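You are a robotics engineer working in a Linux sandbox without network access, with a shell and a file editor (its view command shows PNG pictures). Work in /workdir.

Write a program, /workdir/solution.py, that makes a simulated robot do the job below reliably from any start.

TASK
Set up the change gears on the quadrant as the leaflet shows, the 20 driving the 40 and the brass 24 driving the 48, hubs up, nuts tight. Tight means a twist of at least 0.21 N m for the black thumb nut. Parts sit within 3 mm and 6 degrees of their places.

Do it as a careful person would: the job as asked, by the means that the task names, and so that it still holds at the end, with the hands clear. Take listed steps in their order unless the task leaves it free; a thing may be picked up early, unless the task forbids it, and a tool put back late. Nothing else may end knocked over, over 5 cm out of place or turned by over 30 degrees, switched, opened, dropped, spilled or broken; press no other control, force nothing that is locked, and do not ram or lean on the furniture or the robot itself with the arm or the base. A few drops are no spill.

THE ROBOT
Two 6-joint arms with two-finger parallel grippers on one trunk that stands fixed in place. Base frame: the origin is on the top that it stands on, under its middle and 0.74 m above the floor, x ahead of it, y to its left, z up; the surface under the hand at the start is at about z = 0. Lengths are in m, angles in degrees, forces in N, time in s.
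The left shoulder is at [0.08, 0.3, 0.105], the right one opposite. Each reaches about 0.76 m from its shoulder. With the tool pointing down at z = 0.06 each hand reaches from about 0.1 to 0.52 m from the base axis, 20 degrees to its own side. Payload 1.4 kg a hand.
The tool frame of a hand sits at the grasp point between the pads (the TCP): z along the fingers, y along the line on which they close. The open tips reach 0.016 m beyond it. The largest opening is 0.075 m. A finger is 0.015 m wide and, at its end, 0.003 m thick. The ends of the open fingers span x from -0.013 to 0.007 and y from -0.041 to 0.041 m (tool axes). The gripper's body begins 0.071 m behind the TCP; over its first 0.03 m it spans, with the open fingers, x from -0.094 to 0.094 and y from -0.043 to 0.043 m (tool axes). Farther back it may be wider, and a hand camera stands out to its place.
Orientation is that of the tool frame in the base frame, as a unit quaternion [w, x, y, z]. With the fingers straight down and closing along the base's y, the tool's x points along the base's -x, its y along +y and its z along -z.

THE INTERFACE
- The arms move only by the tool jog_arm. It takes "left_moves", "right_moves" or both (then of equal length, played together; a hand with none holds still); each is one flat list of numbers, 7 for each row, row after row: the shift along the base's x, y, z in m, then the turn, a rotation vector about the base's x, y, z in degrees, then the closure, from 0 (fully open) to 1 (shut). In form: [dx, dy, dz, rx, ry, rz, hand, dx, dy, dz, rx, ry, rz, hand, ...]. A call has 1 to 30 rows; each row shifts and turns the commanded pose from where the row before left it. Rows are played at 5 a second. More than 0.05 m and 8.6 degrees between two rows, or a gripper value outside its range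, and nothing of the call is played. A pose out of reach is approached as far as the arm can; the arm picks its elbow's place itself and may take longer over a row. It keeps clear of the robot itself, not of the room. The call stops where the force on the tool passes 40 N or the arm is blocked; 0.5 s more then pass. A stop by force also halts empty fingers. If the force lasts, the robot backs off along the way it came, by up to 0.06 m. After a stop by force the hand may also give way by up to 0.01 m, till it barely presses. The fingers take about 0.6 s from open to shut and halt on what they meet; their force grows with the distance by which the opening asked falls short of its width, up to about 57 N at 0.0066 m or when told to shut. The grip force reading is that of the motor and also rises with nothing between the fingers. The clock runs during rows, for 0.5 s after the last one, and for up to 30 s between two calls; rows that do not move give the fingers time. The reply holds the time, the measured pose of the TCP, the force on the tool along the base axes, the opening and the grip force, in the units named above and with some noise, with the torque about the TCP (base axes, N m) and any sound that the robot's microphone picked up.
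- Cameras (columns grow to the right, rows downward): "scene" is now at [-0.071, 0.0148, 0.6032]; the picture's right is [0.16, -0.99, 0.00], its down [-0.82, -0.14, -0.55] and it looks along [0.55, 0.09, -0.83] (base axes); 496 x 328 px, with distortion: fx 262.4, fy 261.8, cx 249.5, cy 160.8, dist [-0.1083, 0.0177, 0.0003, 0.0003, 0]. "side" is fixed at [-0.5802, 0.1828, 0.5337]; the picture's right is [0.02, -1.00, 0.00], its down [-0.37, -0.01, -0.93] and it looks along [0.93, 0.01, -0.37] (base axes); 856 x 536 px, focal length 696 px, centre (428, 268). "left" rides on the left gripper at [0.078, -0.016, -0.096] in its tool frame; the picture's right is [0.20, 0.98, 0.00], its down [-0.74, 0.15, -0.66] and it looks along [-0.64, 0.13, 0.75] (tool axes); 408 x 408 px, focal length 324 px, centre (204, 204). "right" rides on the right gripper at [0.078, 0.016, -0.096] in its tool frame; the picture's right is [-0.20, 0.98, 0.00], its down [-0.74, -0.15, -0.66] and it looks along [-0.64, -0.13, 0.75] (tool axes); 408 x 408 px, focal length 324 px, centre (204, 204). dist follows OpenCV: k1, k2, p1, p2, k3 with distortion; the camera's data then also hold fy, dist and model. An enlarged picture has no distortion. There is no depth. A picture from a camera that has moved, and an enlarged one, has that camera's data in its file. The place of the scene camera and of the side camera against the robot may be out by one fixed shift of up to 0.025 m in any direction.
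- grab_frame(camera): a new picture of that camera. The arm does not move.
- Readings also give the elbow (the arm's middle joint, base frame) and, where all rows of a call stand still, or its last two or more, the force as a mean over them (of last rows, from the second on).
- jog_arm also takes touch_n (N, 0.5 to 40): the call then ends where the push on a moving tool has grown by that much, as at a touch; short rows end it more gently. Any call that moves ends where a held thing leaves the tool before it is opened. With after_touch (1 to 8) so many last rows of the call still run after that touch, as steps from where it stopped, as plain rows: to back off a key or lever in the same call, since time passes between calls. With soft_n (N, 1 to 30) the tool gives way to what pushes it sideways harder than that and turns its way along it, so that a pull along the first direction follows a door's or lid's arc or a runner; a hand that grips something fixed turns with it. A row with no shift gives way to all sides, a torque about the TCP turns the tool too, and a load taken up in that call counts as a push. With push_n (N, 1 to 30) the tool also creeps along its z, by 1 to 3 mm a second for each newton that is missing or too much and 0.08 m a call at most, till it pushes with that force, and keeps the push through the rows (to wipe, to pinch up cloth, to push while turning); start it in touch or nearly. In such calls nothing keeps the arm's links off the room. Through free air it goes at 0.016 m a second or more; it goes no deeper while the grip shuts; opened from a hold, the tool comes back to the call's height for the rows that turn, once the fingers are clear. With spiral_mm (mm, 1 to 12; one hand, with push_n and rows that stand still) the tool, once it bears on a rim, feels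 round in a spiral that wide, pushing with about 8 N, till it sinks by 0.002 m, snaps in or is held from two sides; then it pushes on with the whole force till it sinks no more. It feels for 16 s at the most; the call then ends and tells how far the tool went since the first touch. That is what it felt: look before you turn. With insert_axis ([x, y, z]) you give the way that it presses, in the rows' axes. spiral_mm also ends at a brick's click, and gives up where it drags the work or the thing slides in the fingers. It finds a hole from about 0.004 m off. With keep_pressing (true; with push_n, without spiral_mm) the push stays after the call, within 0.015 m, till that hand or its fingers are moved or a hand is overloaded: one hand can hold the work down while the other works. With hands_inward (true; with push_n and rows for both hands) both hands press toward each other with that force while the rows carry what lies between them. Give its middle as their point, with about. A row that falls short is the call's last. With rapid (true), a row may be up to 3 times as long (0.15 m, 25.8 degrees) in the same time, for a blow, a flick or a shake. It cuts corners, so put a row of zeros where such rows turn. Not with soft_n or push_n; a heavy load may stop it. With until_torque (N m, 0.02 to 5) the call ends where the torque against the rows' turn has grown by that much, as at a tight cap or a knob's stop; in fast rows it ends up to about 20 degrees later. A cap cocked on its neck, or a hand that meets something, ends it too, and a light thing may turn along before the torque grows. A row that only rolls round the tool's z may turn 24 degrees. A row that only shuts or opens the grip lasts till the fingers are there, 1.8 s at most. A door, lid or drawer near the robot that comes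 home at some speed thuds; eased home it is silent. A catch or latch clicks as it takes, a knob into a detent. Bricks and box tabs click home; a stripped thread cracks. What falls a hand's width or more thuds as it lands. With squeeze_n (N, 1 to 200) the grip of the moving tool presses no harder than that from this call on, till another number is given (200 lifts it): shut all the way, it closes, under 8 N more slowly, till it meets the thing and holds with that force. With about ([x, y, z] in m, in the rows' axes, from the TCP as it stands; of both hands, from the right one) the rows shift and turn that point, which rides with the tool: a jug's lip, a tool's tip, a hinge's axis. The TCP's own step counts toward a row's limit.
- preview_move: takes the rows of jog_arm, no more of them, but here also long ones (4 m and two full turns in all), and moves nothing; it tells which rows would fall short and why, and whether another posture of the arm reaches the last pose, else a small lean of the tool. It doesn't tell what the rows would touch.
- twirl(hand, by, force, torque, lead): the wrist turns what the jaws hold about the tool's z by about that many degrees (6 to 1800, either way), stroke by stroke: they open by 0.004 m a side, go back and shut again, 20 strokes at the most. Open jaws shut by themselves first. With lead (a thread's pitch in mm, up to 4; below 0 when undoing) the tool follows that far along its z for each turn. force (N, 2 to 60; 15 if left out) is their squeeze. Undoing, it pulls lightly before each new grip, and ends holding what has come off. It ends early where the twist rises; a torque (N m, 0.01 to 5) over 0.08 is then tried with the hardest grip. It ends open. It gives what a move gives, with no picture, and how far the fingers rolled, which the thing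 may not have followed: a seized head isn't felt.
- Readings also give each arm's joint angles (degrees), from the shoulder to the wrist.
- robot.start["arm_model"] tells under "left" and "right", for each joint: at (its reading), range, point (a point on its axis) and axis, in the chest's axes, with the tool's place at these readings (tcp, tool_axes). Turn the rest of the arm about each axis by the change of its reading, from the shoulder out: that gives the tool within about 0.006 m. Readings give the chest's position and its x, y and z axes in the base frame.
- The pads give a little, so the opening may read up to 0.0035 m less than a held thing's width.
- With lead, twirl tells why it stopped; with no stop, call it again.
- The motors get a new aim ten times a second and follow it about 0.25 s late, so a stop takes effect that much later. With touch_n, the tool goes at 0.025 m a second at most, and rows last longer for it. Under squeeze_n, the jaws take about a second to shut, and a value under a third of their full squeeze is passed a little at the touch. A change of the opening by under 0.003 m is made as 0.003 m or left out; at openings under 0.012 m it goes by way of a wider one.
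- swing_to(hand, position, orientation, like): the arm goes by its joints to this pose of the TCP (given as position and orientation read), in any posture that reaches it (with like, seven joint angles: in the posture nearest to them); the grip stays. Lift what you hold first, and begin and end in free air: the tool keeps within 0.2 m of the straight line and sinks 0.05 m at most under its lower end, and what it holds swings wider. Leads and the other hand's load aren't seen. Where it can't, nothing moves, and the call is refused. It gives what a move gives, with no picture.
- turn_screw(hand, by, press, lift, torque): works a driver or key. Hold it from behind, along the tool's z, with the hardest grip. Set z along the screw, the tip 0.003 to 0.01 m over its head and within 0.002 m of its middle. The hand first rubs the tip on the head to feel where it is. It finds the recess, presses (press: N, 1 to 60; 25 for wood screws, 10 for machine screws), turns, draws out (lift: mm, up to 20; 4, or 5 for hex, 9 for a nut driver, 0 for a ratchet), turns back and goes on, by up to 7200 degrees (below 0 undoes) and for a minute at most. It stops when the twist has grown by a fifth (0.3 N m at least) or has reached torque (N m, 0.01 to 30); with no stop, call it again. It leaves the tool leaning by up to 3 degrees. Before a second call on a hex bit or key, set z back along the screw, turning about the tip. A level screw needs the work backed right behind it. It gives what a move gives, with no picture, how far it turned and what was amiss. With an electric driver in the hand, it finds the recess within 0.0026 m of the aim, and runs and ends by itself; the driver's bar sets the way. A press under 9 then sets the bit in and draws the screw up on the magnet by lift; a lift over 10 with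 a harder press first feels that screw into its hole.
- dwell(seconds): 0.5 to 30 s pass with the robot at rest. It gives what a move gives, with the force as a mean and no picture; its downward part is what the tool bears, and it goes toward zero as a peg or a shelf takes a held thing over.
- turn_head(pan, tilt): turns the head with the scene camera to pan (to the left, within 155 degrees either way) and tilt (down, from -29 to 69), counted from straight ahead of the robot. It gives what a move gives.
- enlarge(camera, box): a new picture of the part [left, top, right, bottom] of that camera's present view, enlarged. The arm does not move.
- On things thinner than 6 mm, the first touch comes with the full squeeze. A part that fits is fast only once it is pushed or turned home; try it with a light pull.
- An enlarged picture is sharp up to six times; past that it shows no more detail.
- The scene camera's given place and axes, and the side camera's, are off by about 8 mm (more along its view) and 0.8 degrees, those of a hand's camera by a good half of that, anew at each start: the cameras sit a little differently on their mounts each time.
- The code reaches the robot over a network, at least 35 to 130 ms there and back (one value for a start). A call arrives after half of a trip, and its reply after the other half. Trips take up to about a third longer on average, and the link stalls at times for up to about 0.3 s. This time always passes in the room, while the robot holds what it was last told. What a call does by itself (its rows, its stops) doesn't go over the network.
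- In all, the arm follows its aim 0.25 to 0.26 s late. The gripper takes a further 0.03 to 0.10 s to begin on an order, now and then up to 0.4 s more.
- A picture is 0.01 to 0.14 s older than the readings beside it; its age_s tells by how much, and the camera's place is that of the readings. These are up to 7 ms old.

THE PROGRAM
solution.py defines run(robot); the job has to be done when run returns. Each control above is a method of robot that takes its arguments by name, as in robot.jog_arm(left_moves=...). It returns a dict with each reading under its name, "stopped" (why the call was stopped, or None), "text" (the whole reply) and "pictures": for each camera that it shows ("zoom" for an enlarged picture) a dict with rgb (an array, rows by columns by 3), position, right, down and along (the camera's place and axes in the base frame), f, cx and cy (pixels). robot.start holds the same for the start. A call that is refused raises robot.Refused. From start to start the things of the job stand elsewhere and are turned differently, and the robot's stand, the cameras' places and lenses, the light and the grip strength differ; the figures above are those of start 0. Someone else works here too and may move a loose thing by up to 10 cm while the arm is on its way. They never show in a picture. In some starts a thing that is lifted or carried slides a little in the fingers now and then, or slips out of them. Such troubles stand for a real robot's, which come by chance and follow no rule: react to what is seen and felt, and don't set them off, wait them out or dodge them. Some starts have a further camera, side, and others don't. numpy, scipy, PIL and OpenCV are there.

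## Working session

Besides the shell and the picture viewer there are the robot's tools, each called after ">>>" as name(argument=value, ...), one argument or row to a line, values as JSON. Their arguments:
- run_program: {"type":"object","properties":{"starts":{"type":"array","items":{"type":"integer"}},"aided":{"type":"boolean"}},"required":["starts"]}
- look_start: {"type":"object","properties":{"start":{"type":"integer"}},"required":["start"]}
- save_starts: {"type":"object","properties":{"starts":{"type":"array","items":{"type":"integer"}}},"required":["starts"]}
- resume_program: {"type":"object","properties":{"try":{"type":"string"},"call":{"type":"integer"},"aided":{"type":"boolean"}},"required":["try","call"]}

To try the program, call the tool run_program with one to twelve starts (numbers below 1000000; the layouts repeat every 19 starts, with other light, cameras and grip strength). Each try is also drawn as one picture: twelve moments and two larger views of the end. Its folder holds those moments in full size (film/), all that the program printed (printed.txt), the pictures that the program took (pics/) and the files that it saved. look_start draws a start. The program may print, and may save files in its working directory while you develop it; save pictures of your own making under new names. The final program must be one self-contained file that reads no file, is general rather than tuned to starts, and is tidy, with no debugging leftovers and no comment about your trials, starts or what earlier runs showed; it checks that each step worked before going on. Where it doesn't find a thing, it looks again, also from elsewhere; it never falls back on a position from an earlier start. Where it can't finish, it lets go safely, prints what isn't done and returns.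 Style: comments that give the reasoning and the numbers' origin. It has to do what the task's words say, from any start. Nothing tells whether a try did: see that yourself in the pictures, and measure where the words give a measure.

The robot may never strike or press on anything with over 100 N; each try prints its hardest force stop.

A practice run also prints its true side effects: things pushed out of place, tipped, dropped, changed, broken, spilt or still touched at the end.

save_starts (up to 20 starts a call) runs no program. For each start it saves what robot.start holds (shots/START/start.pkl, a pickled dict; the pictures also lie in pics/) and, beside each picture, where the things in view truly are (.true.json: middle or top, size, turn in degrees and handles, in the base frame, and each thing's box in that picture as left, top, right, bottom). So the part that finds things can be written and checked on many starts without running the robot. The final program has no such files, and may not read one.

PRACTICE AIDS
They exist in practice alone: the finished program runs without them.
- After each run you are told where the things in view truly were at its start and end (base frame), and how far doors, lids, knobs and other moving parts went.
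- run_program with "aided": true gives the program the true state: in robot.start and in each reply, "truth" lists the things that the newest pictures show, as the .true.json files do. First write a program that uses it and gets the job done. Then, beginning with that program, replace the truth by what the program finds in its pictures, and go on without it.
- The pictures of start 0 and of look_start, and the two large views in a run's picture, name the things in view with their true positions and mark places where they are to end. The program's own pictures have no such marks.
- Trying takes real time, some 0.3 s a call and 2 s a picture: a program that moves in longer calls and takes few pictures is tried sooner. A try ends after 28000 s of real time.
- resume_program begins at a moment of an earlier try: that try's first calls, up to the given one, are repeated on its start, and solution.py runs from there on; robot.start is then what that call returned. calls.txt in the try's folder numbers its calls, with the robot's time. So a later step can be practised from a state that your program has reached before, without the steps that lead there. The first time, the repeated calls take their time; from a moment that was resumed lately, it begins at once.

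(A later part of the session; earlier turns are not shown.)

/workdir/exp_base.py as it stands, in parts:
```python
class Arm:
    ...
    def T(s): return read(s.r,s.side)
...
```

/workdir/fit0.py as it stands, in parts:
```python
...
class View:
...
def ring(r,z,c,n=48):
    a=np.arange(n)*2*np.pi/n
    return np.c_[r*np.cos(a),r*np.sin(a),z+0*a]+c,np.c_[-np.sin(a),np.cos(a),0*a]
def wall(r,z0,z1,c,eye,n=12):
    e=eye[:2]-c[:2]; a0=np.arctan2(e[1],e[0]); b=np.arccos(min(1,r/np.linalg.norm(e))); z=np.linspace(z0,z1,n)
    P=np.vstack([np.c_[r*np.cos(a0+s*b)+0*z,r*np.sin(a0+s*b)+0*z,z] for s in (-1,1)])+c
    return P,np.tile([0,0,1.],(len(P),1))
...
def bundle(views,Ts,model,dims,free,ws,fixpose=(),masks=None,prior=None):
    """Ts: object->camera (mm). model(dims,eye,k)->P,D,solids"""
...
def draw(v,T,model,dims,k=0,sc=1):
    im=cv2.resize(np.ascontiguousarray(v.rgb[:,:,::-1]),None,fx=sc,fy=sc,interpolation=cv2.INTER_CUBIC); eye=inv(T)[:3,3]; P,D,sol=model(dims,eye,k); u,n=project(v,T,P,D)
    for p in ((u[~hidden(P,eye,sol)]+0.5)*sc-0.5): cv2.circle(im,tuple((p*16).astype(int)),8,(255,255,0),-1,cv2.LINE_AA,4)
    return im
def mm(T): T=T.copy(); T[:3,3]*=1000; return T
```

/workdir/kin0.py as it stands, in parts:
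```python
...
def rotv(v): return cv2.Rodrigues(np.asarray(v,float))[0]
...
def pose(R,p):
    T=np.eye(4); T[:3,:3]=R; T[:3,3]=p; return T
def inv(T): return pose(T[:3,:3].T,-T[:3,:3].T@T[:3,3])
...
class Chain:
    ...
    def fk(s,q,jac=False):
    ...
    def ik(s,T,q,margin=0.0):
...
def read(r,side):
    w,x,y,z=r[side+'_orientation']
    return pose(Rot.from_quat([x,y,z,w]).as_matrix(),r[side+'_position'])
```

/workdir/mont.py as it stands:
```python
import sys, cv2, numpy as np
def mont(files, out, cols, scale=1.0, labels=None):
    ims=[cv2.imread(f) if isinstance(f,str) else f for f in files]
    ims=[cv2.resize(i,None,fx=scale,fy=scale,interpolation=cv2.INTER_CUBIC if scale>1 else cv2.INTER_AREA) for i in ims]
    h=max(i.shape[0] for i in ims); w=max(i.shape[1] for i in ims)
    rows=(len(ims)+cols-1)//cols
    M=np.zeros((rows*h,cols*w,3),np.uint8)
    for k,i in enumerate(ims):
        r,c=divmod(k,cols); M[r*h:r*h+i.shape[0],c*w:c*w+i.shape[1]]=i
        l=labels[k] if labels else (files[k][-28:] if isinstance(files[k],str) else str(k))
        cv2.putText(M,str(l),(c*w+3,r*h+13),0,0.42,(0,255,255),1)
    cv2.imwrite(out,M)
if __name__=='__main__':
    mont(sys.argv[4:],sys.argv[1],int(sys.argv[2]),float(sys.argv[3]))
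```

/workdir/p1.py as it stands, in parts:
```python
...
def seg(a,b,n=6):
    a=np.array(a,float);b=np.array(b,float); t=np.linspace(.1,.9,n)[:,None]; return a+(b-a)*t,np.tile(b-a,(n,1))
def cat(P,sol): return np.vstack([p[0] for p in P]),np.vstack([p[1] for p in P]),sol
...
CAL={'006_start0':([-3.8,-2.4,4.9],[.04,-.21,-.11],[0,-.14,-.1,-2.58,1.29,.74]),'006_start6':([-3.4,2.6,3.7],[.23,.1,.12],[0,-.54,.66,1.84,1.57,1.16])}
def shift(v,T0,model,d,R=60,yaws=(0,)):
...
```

View /workdir/my/m1.png

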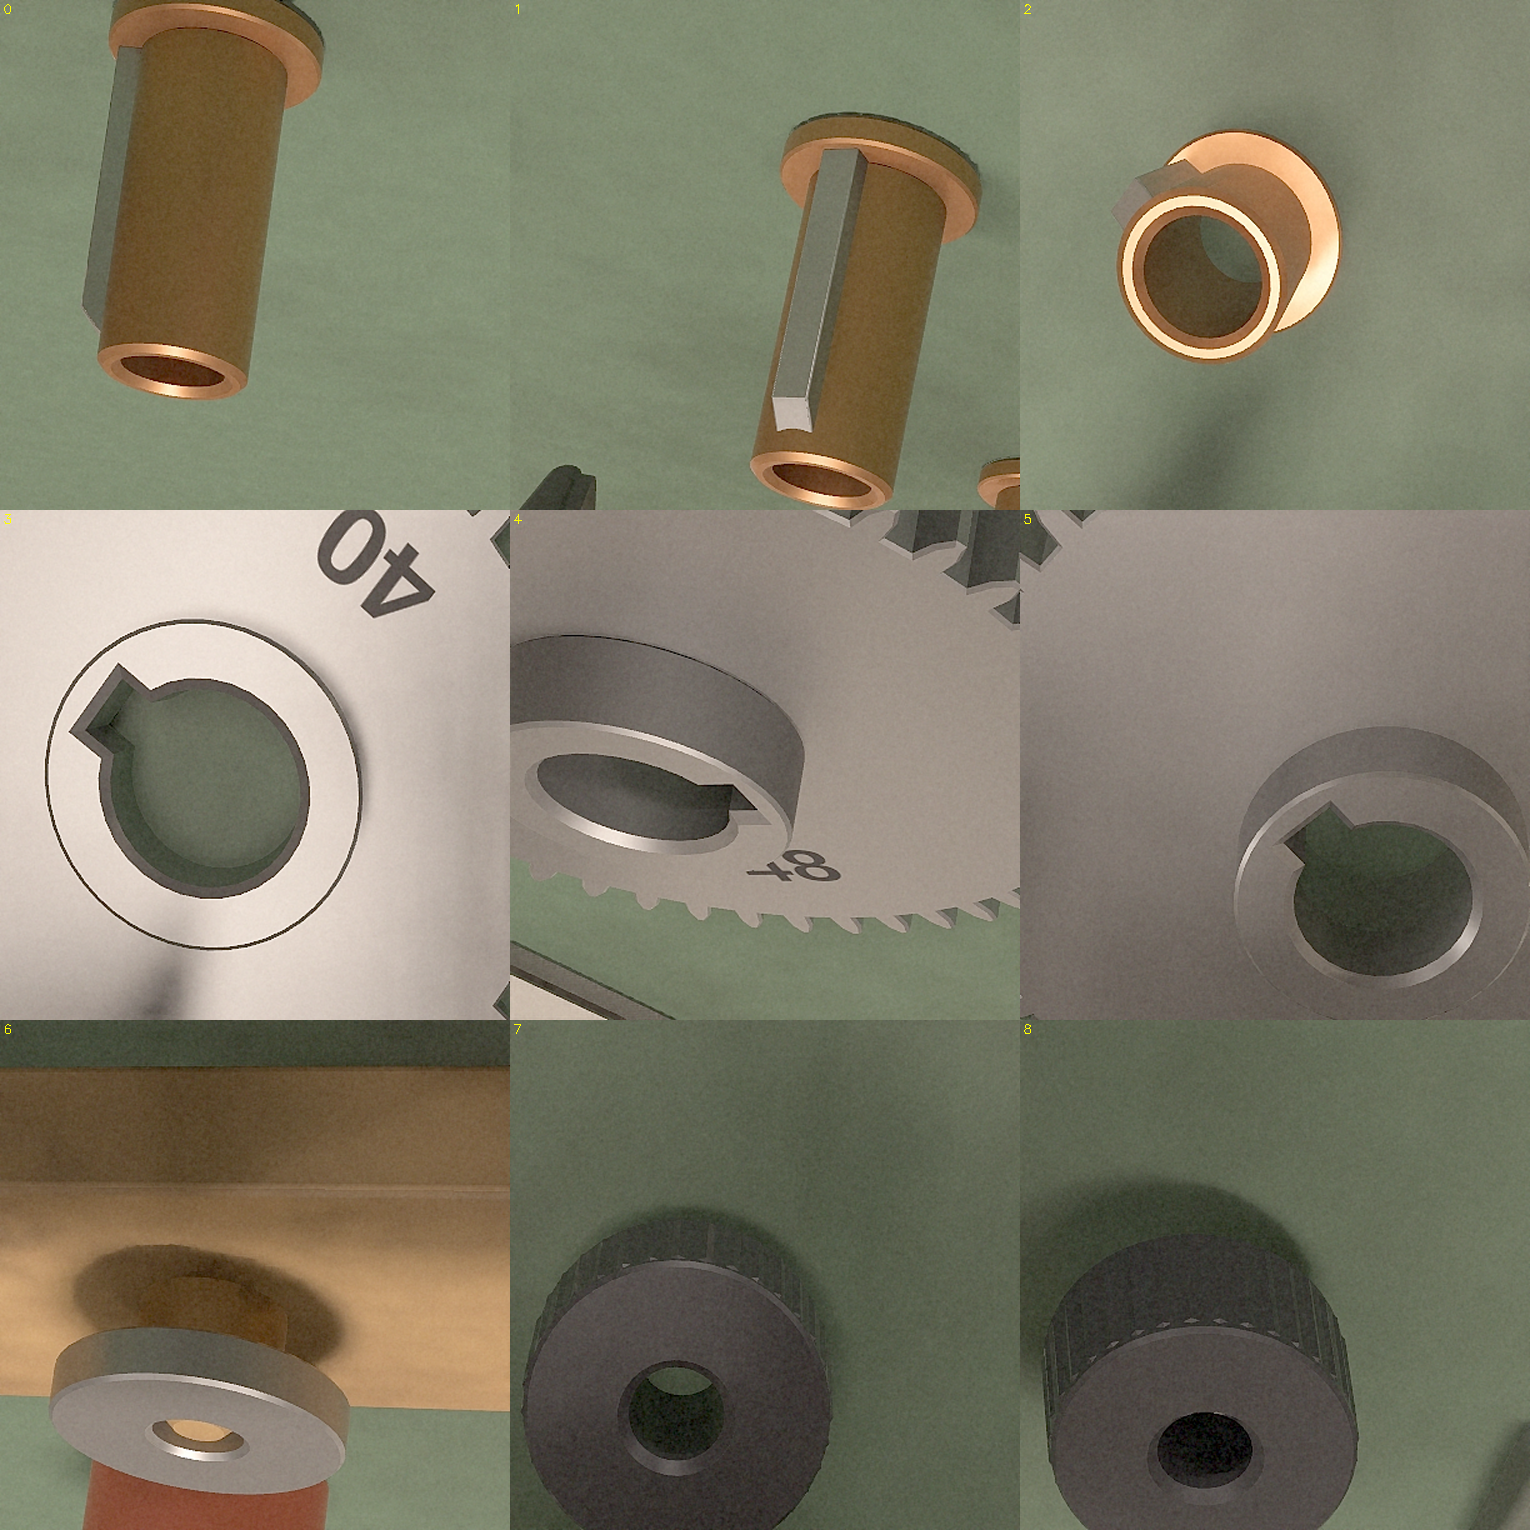

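```bash
cd /workdir; cat > p2.py <<'EOF'
from p1 import *
import sys
def bush2(d,eye,k):
    P=[ring(13,d['zf'],O),ring(d['rf'],d['zf1'],O),ring(13,d['zf0'],O),ring(d['ro']+0.05,d['zf1'],O,32),wall(d['ro'],6,41,O,eye,20),ring(d['ro'],d['zo'],O),ring(d['ro2'],44,O),ring(d['ri2'],44,O),ring(d['ri'],d['zi'],O)]
    if eye[0]>0.3*abs(eye[1]):
      for s in (-1,1):
        P+=[seg([d['kr'],s*d['kw'],5],[d['kr'],s*d['kw'],37],14),seg([d['kr'],s*d['kw'],d['kz']],[9,s*d['kw'],d['kz2']],4)]
      P+=[seg([d['kr'],-2,d['kz']],[d['kr'],2,d['kz']],6),seg([9.05,-2,d['kz2']],[9.05,2,d['kz2']],6)]
    return cat(P,[([(d['ri'],0),(13,0),(13,d['zf']),(d['ro'],d['zf']),(d['ro'],d['zo']),(d['ro2'],44),(d['ri2'],44),(d['ri'],d['zi'])],O)])
def nut2(d,eye,k):
    P=[ring(d['ro'],d['z0'],O),wall(d['rw'],8,16,O,eye,8),ring(d['ro'],d['zo'],O),ring(d['ro2'],18,O),ring(d['ri2'],18,O),ring(d['ri'],d['zi'],O),ring(d['ri'],d['zi0'],O)]
    return cat(P,[([(d['ri'],d['zi0']),(9,1),(9,d['z0']),(d['ro'],d['z0']),(d['ro'],d['zo']),(d['ro2'],18),(d['ri2'],18),(d['ri'],d['zi'])],O)])
def gear2(N):
  def m(d,eye,k):
    P=[ring(d['rh']+.05,d['zt'],O),wall(d['rh'],13,19,O,eye,5),ring(d['rh'],20-d['c'],O),ring(d['rh']-d['c'],20,O),ring(d['ri2'],20,O),ring(d['ri'],d['zi'],O),ring(d['ri'],1,O)]
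    for i in range(N):
        R=rotv([0,0,i*2*np.pi/N]); zt=d['ztt']
        for a,b in (((N-2.2,d['w0']),(N,d['w1'])),((N,d['w1']),(N+2,d['w2'])),((N-2.2,-d['w0']),(N,-d['w1'])),((N,-d['w1']),(N+2,-d['w2'])),((d['rtip']+N,-.5),(d['rtip']+N,.5))):
            a=np.r_[a,zt];b=np.r_[b,zt]; P.append(((R@(a+b)/2)[None],(R@(b-a))[None]))
        R=rotv([0,0,(i+.5)*2*np.pi/N]); P.append(((R@[N+d['root'],0,zt])[None],(R@[0,1,0])[None]))
    for s in (-1,1): P+=[seg([10,s*d['kw'],20],[d['kr'],s*d['kw'],20],4),seg([9.3,s*(d['kw']-1),19],[d['kr']-1,s*(d['kw']-1),19],4)]
    P+=[seg([d['kr'],-d['kw'],20],[d['kr'],d['kw'],20],6),seg([d['kr']-1,1-d['kw'],19],[d['kr']-1,d['kw']-1,19],6)]
    return cat(P,[([(d['ri'],1),(N-2.8,0),(N-2.8,d['zt']),(d['rh'],d['zt']),(d['rh'],19.6),(14.6,20),(d['ri2']+2.5,20),(d['ri']+2.5,d['zi']),(d['ri'],d['zi']-.1)],O)])
  return m
G=dict(rh=15,zt=11,ztt=10.8,c=.4,ri2=10.2,ri=9.2,zi=19,w0=1.65,w1=1.25,w2=.6,rtip=1.85,root=-2.55,kw=3.8,kr=13.3)
MOD={'keyed bush':(bush2,dict(zf=3.5,rf=12.5,zf0=.6,zf1=4,ro=9,zo=43.1,ro2=8.2,ri2=7.2,ri=6.2,zi=43,kr=12,kw=2.25,kz=37.5,kz2=40.5)),'red gear spacer':(spacer,dict(z0=.5,zo=19.5,ro2=15.5,ri2=10.25,ri=9.25,zi=19,zi0=1)),
'gear washer':(washer,dict(z0=.4,zo=4.5,ro2=13.6,ri2=5,ri=4.3,zi=4.3)),'black thumb nut':(nut2,dict(z0=6.5,ro=13.7,rw=13.9,zo=17.3,ro2=13,ri2=5.1,ri=4.1,zi=17,zi0=1)),
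'forty tooth gear':(gear2(40),G),'forty-eight tooth gear':(gear2(48),G),'twenty-four tooth gear':(gear2(24),G),'twenty tooth gear':(gear2(20),G)}
CAL['007_start6']=CAL['006_start6']
def data():
  out=[]
  for run,(xt,xr,dq) in CAL.items():
    st,log=pickle.load(open(f'runs/{run}/log.pkl','rb')); c=Chain(st,'left')
    if run[:3]=='006': pairs=[(t,l) for t,l in zip([t for t in st['truth'] if t['name']!='peg strip'],log[23::2]) if not(run=='006_start0' and t['name']=='twenty tooth gear')]
    else: pairs=[(l['thing'],l) for i,l in enumerate(log[:31]) if i not in (10,11,16,17,27,28)]
    for t,l in pairs:
        v=View(l['pic']); q=c.ik(read(l['r'],'left'),np.radians(l['r']['left_joint angles'])[J])[0]
        C=mm(c.fk(q+np.radians(dq))@inv(c.fk(q))@v.T@pose(rotv(np.radians(xr)),np.array(xt)/1e3))
        C[:3,3]-=[13,0,7] if run=='006_start0' else [-7.5,1,9]
        W=pose(rotv([0,0,np.radians(t['yaw'])]),[t['centre'][0]*1e3,t['centre'][1]*1e3,t['foot_top_z'][0]*1e3])
        out.append((t['name'],v,C,W,q,run))
  return out
if __name__=='__main__':
  ims=[]; D=data(); res=[]
  for name,(model,d0) in MOD.items():
    S=[x for x in D if x[0]==name]; V=[x[1] for x in S]; fx=(3,4) if 'tooth' in name or 'bush' in name else (3,4,5)
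    Ts=[shift(v,inv(C)@W,model,d0,70) for _,v,C,W,q,r in S]
    Ts,d,s=bundle(V,Ts,model,d0,[],[4,4,3],fixpose=fx)
    free=[k for k in d0 if k not in ('rh','rw')]
    Ts,d,s=bundle(V,Ts,model,d0,free,[3,3,3,2.5,2,2,2,1.5,1.5,1.5],fixpose=fx)
    print(name,{k:round(float(x),2) for k,x in d.items()},s[:,1].round(2))
    print('   range err',[round(float(np.linalg.norm(T[:3,3])-np.linalg.norm((inv(C)@W)[:3,3])),1) for (_,v,C,W,q,r),T in zip(S,Ts)])
    ims.append(draw(V[-2 if len(V)>2 else -1],Ts[-2 if len(V)>2 else -1],model,d,sc=1.3))
  mont(ims,'my/m1.png',3)
EOF
time python3 p2.py
```

```text
keyed bush {'zf': 3.9, 'rf': 12.65, 'zf0': 1.11, 'zf1': 4.42, 'ro': 8.98, 'zo': 43.14, 'ro2': 8.19, 'ri2': 7.24, 'ri': 6.21, 'zi': 42.96, 'kr': 11.89, 'kw': 2.27, 'kz': 37.45, 'kz2': 40.3} [0.26 0.43 0.45 0.53 0.45 0.56 0.17 0.47 0.64 0.35 0.42 0.47]
   range err [4.5, 3.8, 3.6, 1.5, 1.6, -0.3, 5.3, 1.7, -0.9, 3.4, 0.4, -3.3]
red gear spacer {'z0': 0.46, 'zo': 19.54, 'ro2': 15.59, 'ri2': 10.28, 'ri': 9.26, 'zi': 18.99, 'zi0': 1.11} [0.38 0.48 0.32 0.43 0.47]
   range err [-0.6, 2.1, -2.6, -0.4, -0.8]
gear washer {'z0': 0.3, 'zo': 4.47, 'ro2': 13.6, 'ri2': 4.96, 'ri': 4.34, 'zi': 4.38} [0.63 0.64 0.62 0.76 0.72 0.71 0.84 0.55 0.38]
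   range err [1.9, 1.2, 0.2, 0.1, -0.3, -1.0, 0.1, -0.0, -0.7]
black thumb nut {'z0': 6.84, 'ro': 13.77, 'rw': 13.9, 'zo': 17.27, 'ro2': 13.28, 'ri2': 5.23, 'ri': 4.24, 'zi': 16.99, 'zi0': 1.27} [0.62 0.49 0.44 0.53 0.61 0.58 0.61 0.57]
   range err [-1.6, -2.3, -4.5, -4.2, -3.2, -2.7, -3.0, -4.1]
forty tooth gear {'rh': 15.0, 'zt': 10.79, 'ztt': 10.54, 'c': 0.04, 'ri2': 10.19, 'ri': 9.17, 'zi': 18.92, 'w0': 1.71, 'w1': 1.13, 'w2': 0.42, 'rtip': 1.59, 'root': -2.94, 'kw': 4.0, 'kr': 13.08} [0.5  0.58 0.52 0.33 0.61 0.44]
   range err [1.5, 0.5, 2.2, -0.5, 0.1, -0.0]
forty-eight tooth gear {'rh': 15.0, 'zt': 11.09, 'ztt': 10.89, 'c': 0.11, 'ri2': 10.14, 'ri': 9.14, 'zi': 18.99, 'w0': 1.55, 'w1': 0.93, 'w2': 0.38, 'rtip': 1.34, 'root': -3.17, 'kw': 4.01, 'kr': 13.04} [0.43 0.45 0.46 0.5  0.43 0.41 0.37 0.27]
   range err [-1.4, -2.8, -3.0, -3.3, -2.8, -3.1, -5.0, -6.4]
twenty-four tooth gear {'rh': 15.0, 'zt': 11.01, 'ztt': 10.72, 'c': 0.01, 'ri2': 10.19, 'ri': 9.18, 'zi': 18.98, 'w0': 1.7, 'w1': 1.28, 'w2': 0.58, 'rtip': 1.85, 'root': -2.7, 'kw': 4.06, 'kr': 13.12} [0.57 0.58 0.52 0.5 ]
   range err [1.1, -1.3, -2.2, -2.7]
twenty tooth gear {'rh': 15.0, 'zt': 11.47, 'ztt': 10.77, 'c': 0.4, 'ri2': 9.96, 'ri': 9.06, 'zi': 18.85, 'w0': 1.64, 'w1': 1.01, 'w2': 0.37, 'rtip': 1.38, 'root': -3.06, 'kw': 3.74, 'kr': 12.91} [0.42 0.46]
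   range err [-6.4, -7.2]
real	0m30.320s
user	0m38.852s
sys	0m1.777s
```

View /workdir/my/m1.png

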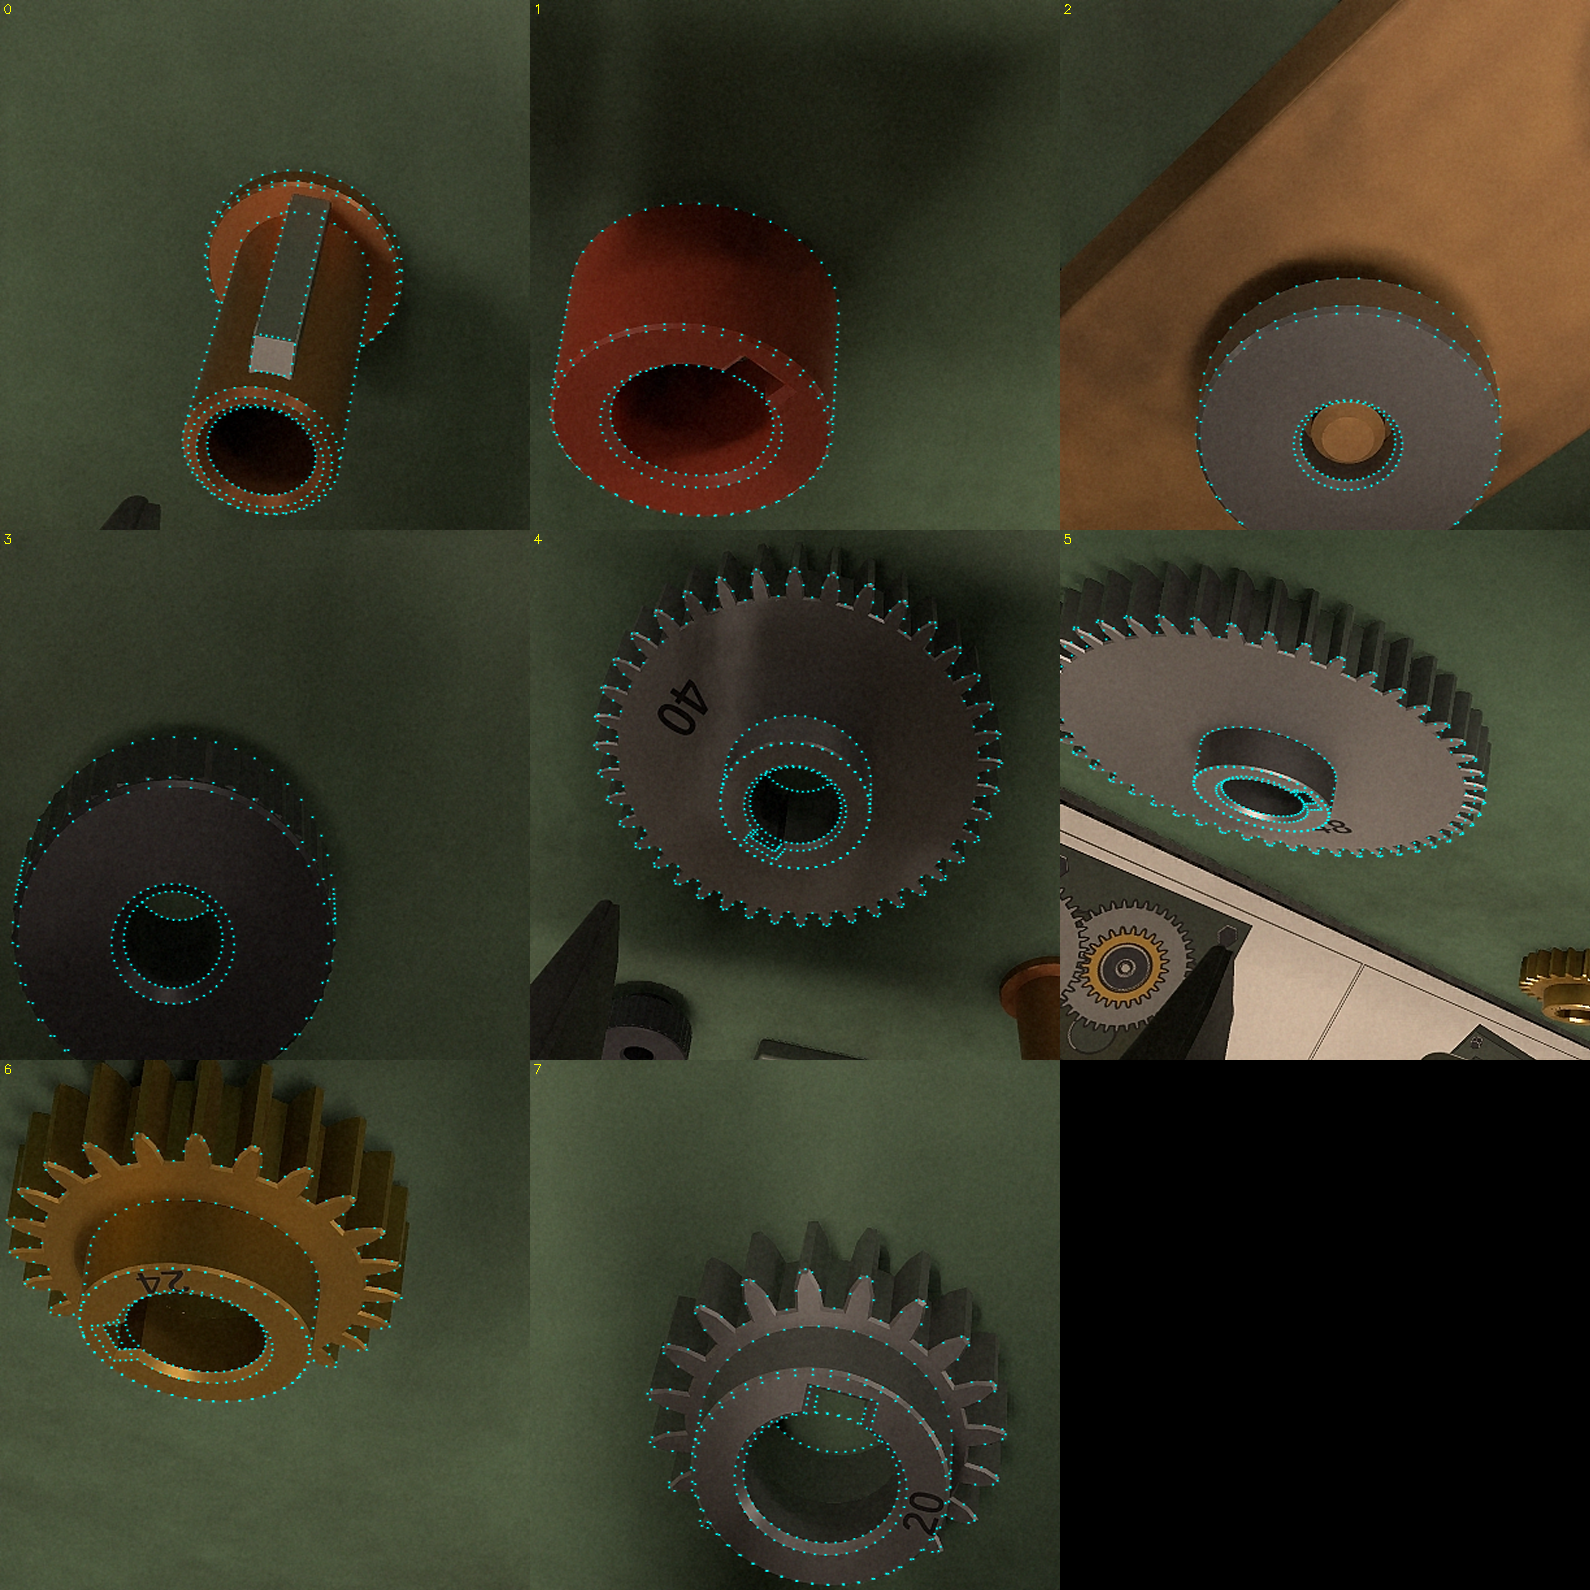

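```bash
cd /workdir; ls; cat kin0.py; ls runs; ls my | head -80
```

```text
exp1.py
exp2.py
exp_base.py
f1.py
fit0.py
kin0.py
mont.py
my
p1.py
p2.py
pics
q1.py
q2.py
runs
shots
solution.py
start0
import numpy as np, cv2, pickle
from scipy.spatial.transform import Rotation as Rot
def rotv(v): return cv2.Rodrigues(np.asarray(v,float))[0]
def logr(R): return Rot.from_matrix(R).as_rotvec()
def pose(R,p):
    T=np.eye(4); T[:3,:3]=R; T[:3,3]=p; return T
def inv(T): return pose(T[:3,:3].T,-T[:3,:3].T@T[:3,3])
J=[0,1,3,4,5,6]
class Chain:
    def __init__(s,start,side):
        m=start['arm_model'][side]; c=np.array(start['chest position'])
        s.q0=np.radians(m['at'])[J]; s.lim=np.radians(m['range'])[J]
        s.pt=np.array(m['point'])[J]+c; s.ax=np.array(m['axis'])[J]; s.ax/=np.linalg.norm(s.ax,axis=1)[:,None]
        s.T0=pose(Rot.from_matrix(np.array(m['tool_axes']).T).as_matrix(),np.array(m['tcp'])+c)
    def fk(s,q,jac=False):
        T=np.eye(4); A=[];P=[]
        for i in range(6):
            A.append(T[:3,:3]@s.ax[i]); P.append(T[:3,:3]@s.pt[i]+T[:3,3])
            R=rotv(s.ax[i]*(q[i]-s.q0[i])); T=T@pose(R,s.pt[i]-R@s.pt[i])
        T=T@s.T0
        if not jac: return T
        A=np.array(A);P=np.array(P)
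        return T,np.vstack([np.cross(A,T[:3,3]-P).T,A.T]),P
    def ik(s,T,q,margin=0.0):
        q=np.array(q,float)
        for it in range(40):
            C,Jm,_=s.fk(q,True)
            e=np.r_[T[:3,3]-C[:3,3],logr(T[:3,:3]@C[:3,:3].T)]
            if np.abs(e).max()<1e-5: break
            d=np.linalg.solve(Jm.T@Jm+1e-5*np.eye(6),Jm.T@e); d*=min(1,0.5/np.abs(d).max())
            q=np.clip(q+d,s.lim[:,0]+margin,s.lim[:,1]-margin)
        return q,np.abs(e).max()<2e-4
DOWN=np.diag([-1.,1,-1])
def tool(p,yaw,pitch):
    return pose(rotv([0,0,np.radians(yaw)])@rotv([0,-np.radians(pitch),0])@DOWN,p)
def read(r,side):
    w,x,y,z=r[side+'_orientation']
    return pose(Rot.from_quat([x,y,z,w]).as_matrix(),r[side+'_position'])
002_start1
003_start0
004_start0
006_start0
006_start6
007_start6
m1.png
m2.png
q0.pkl
```

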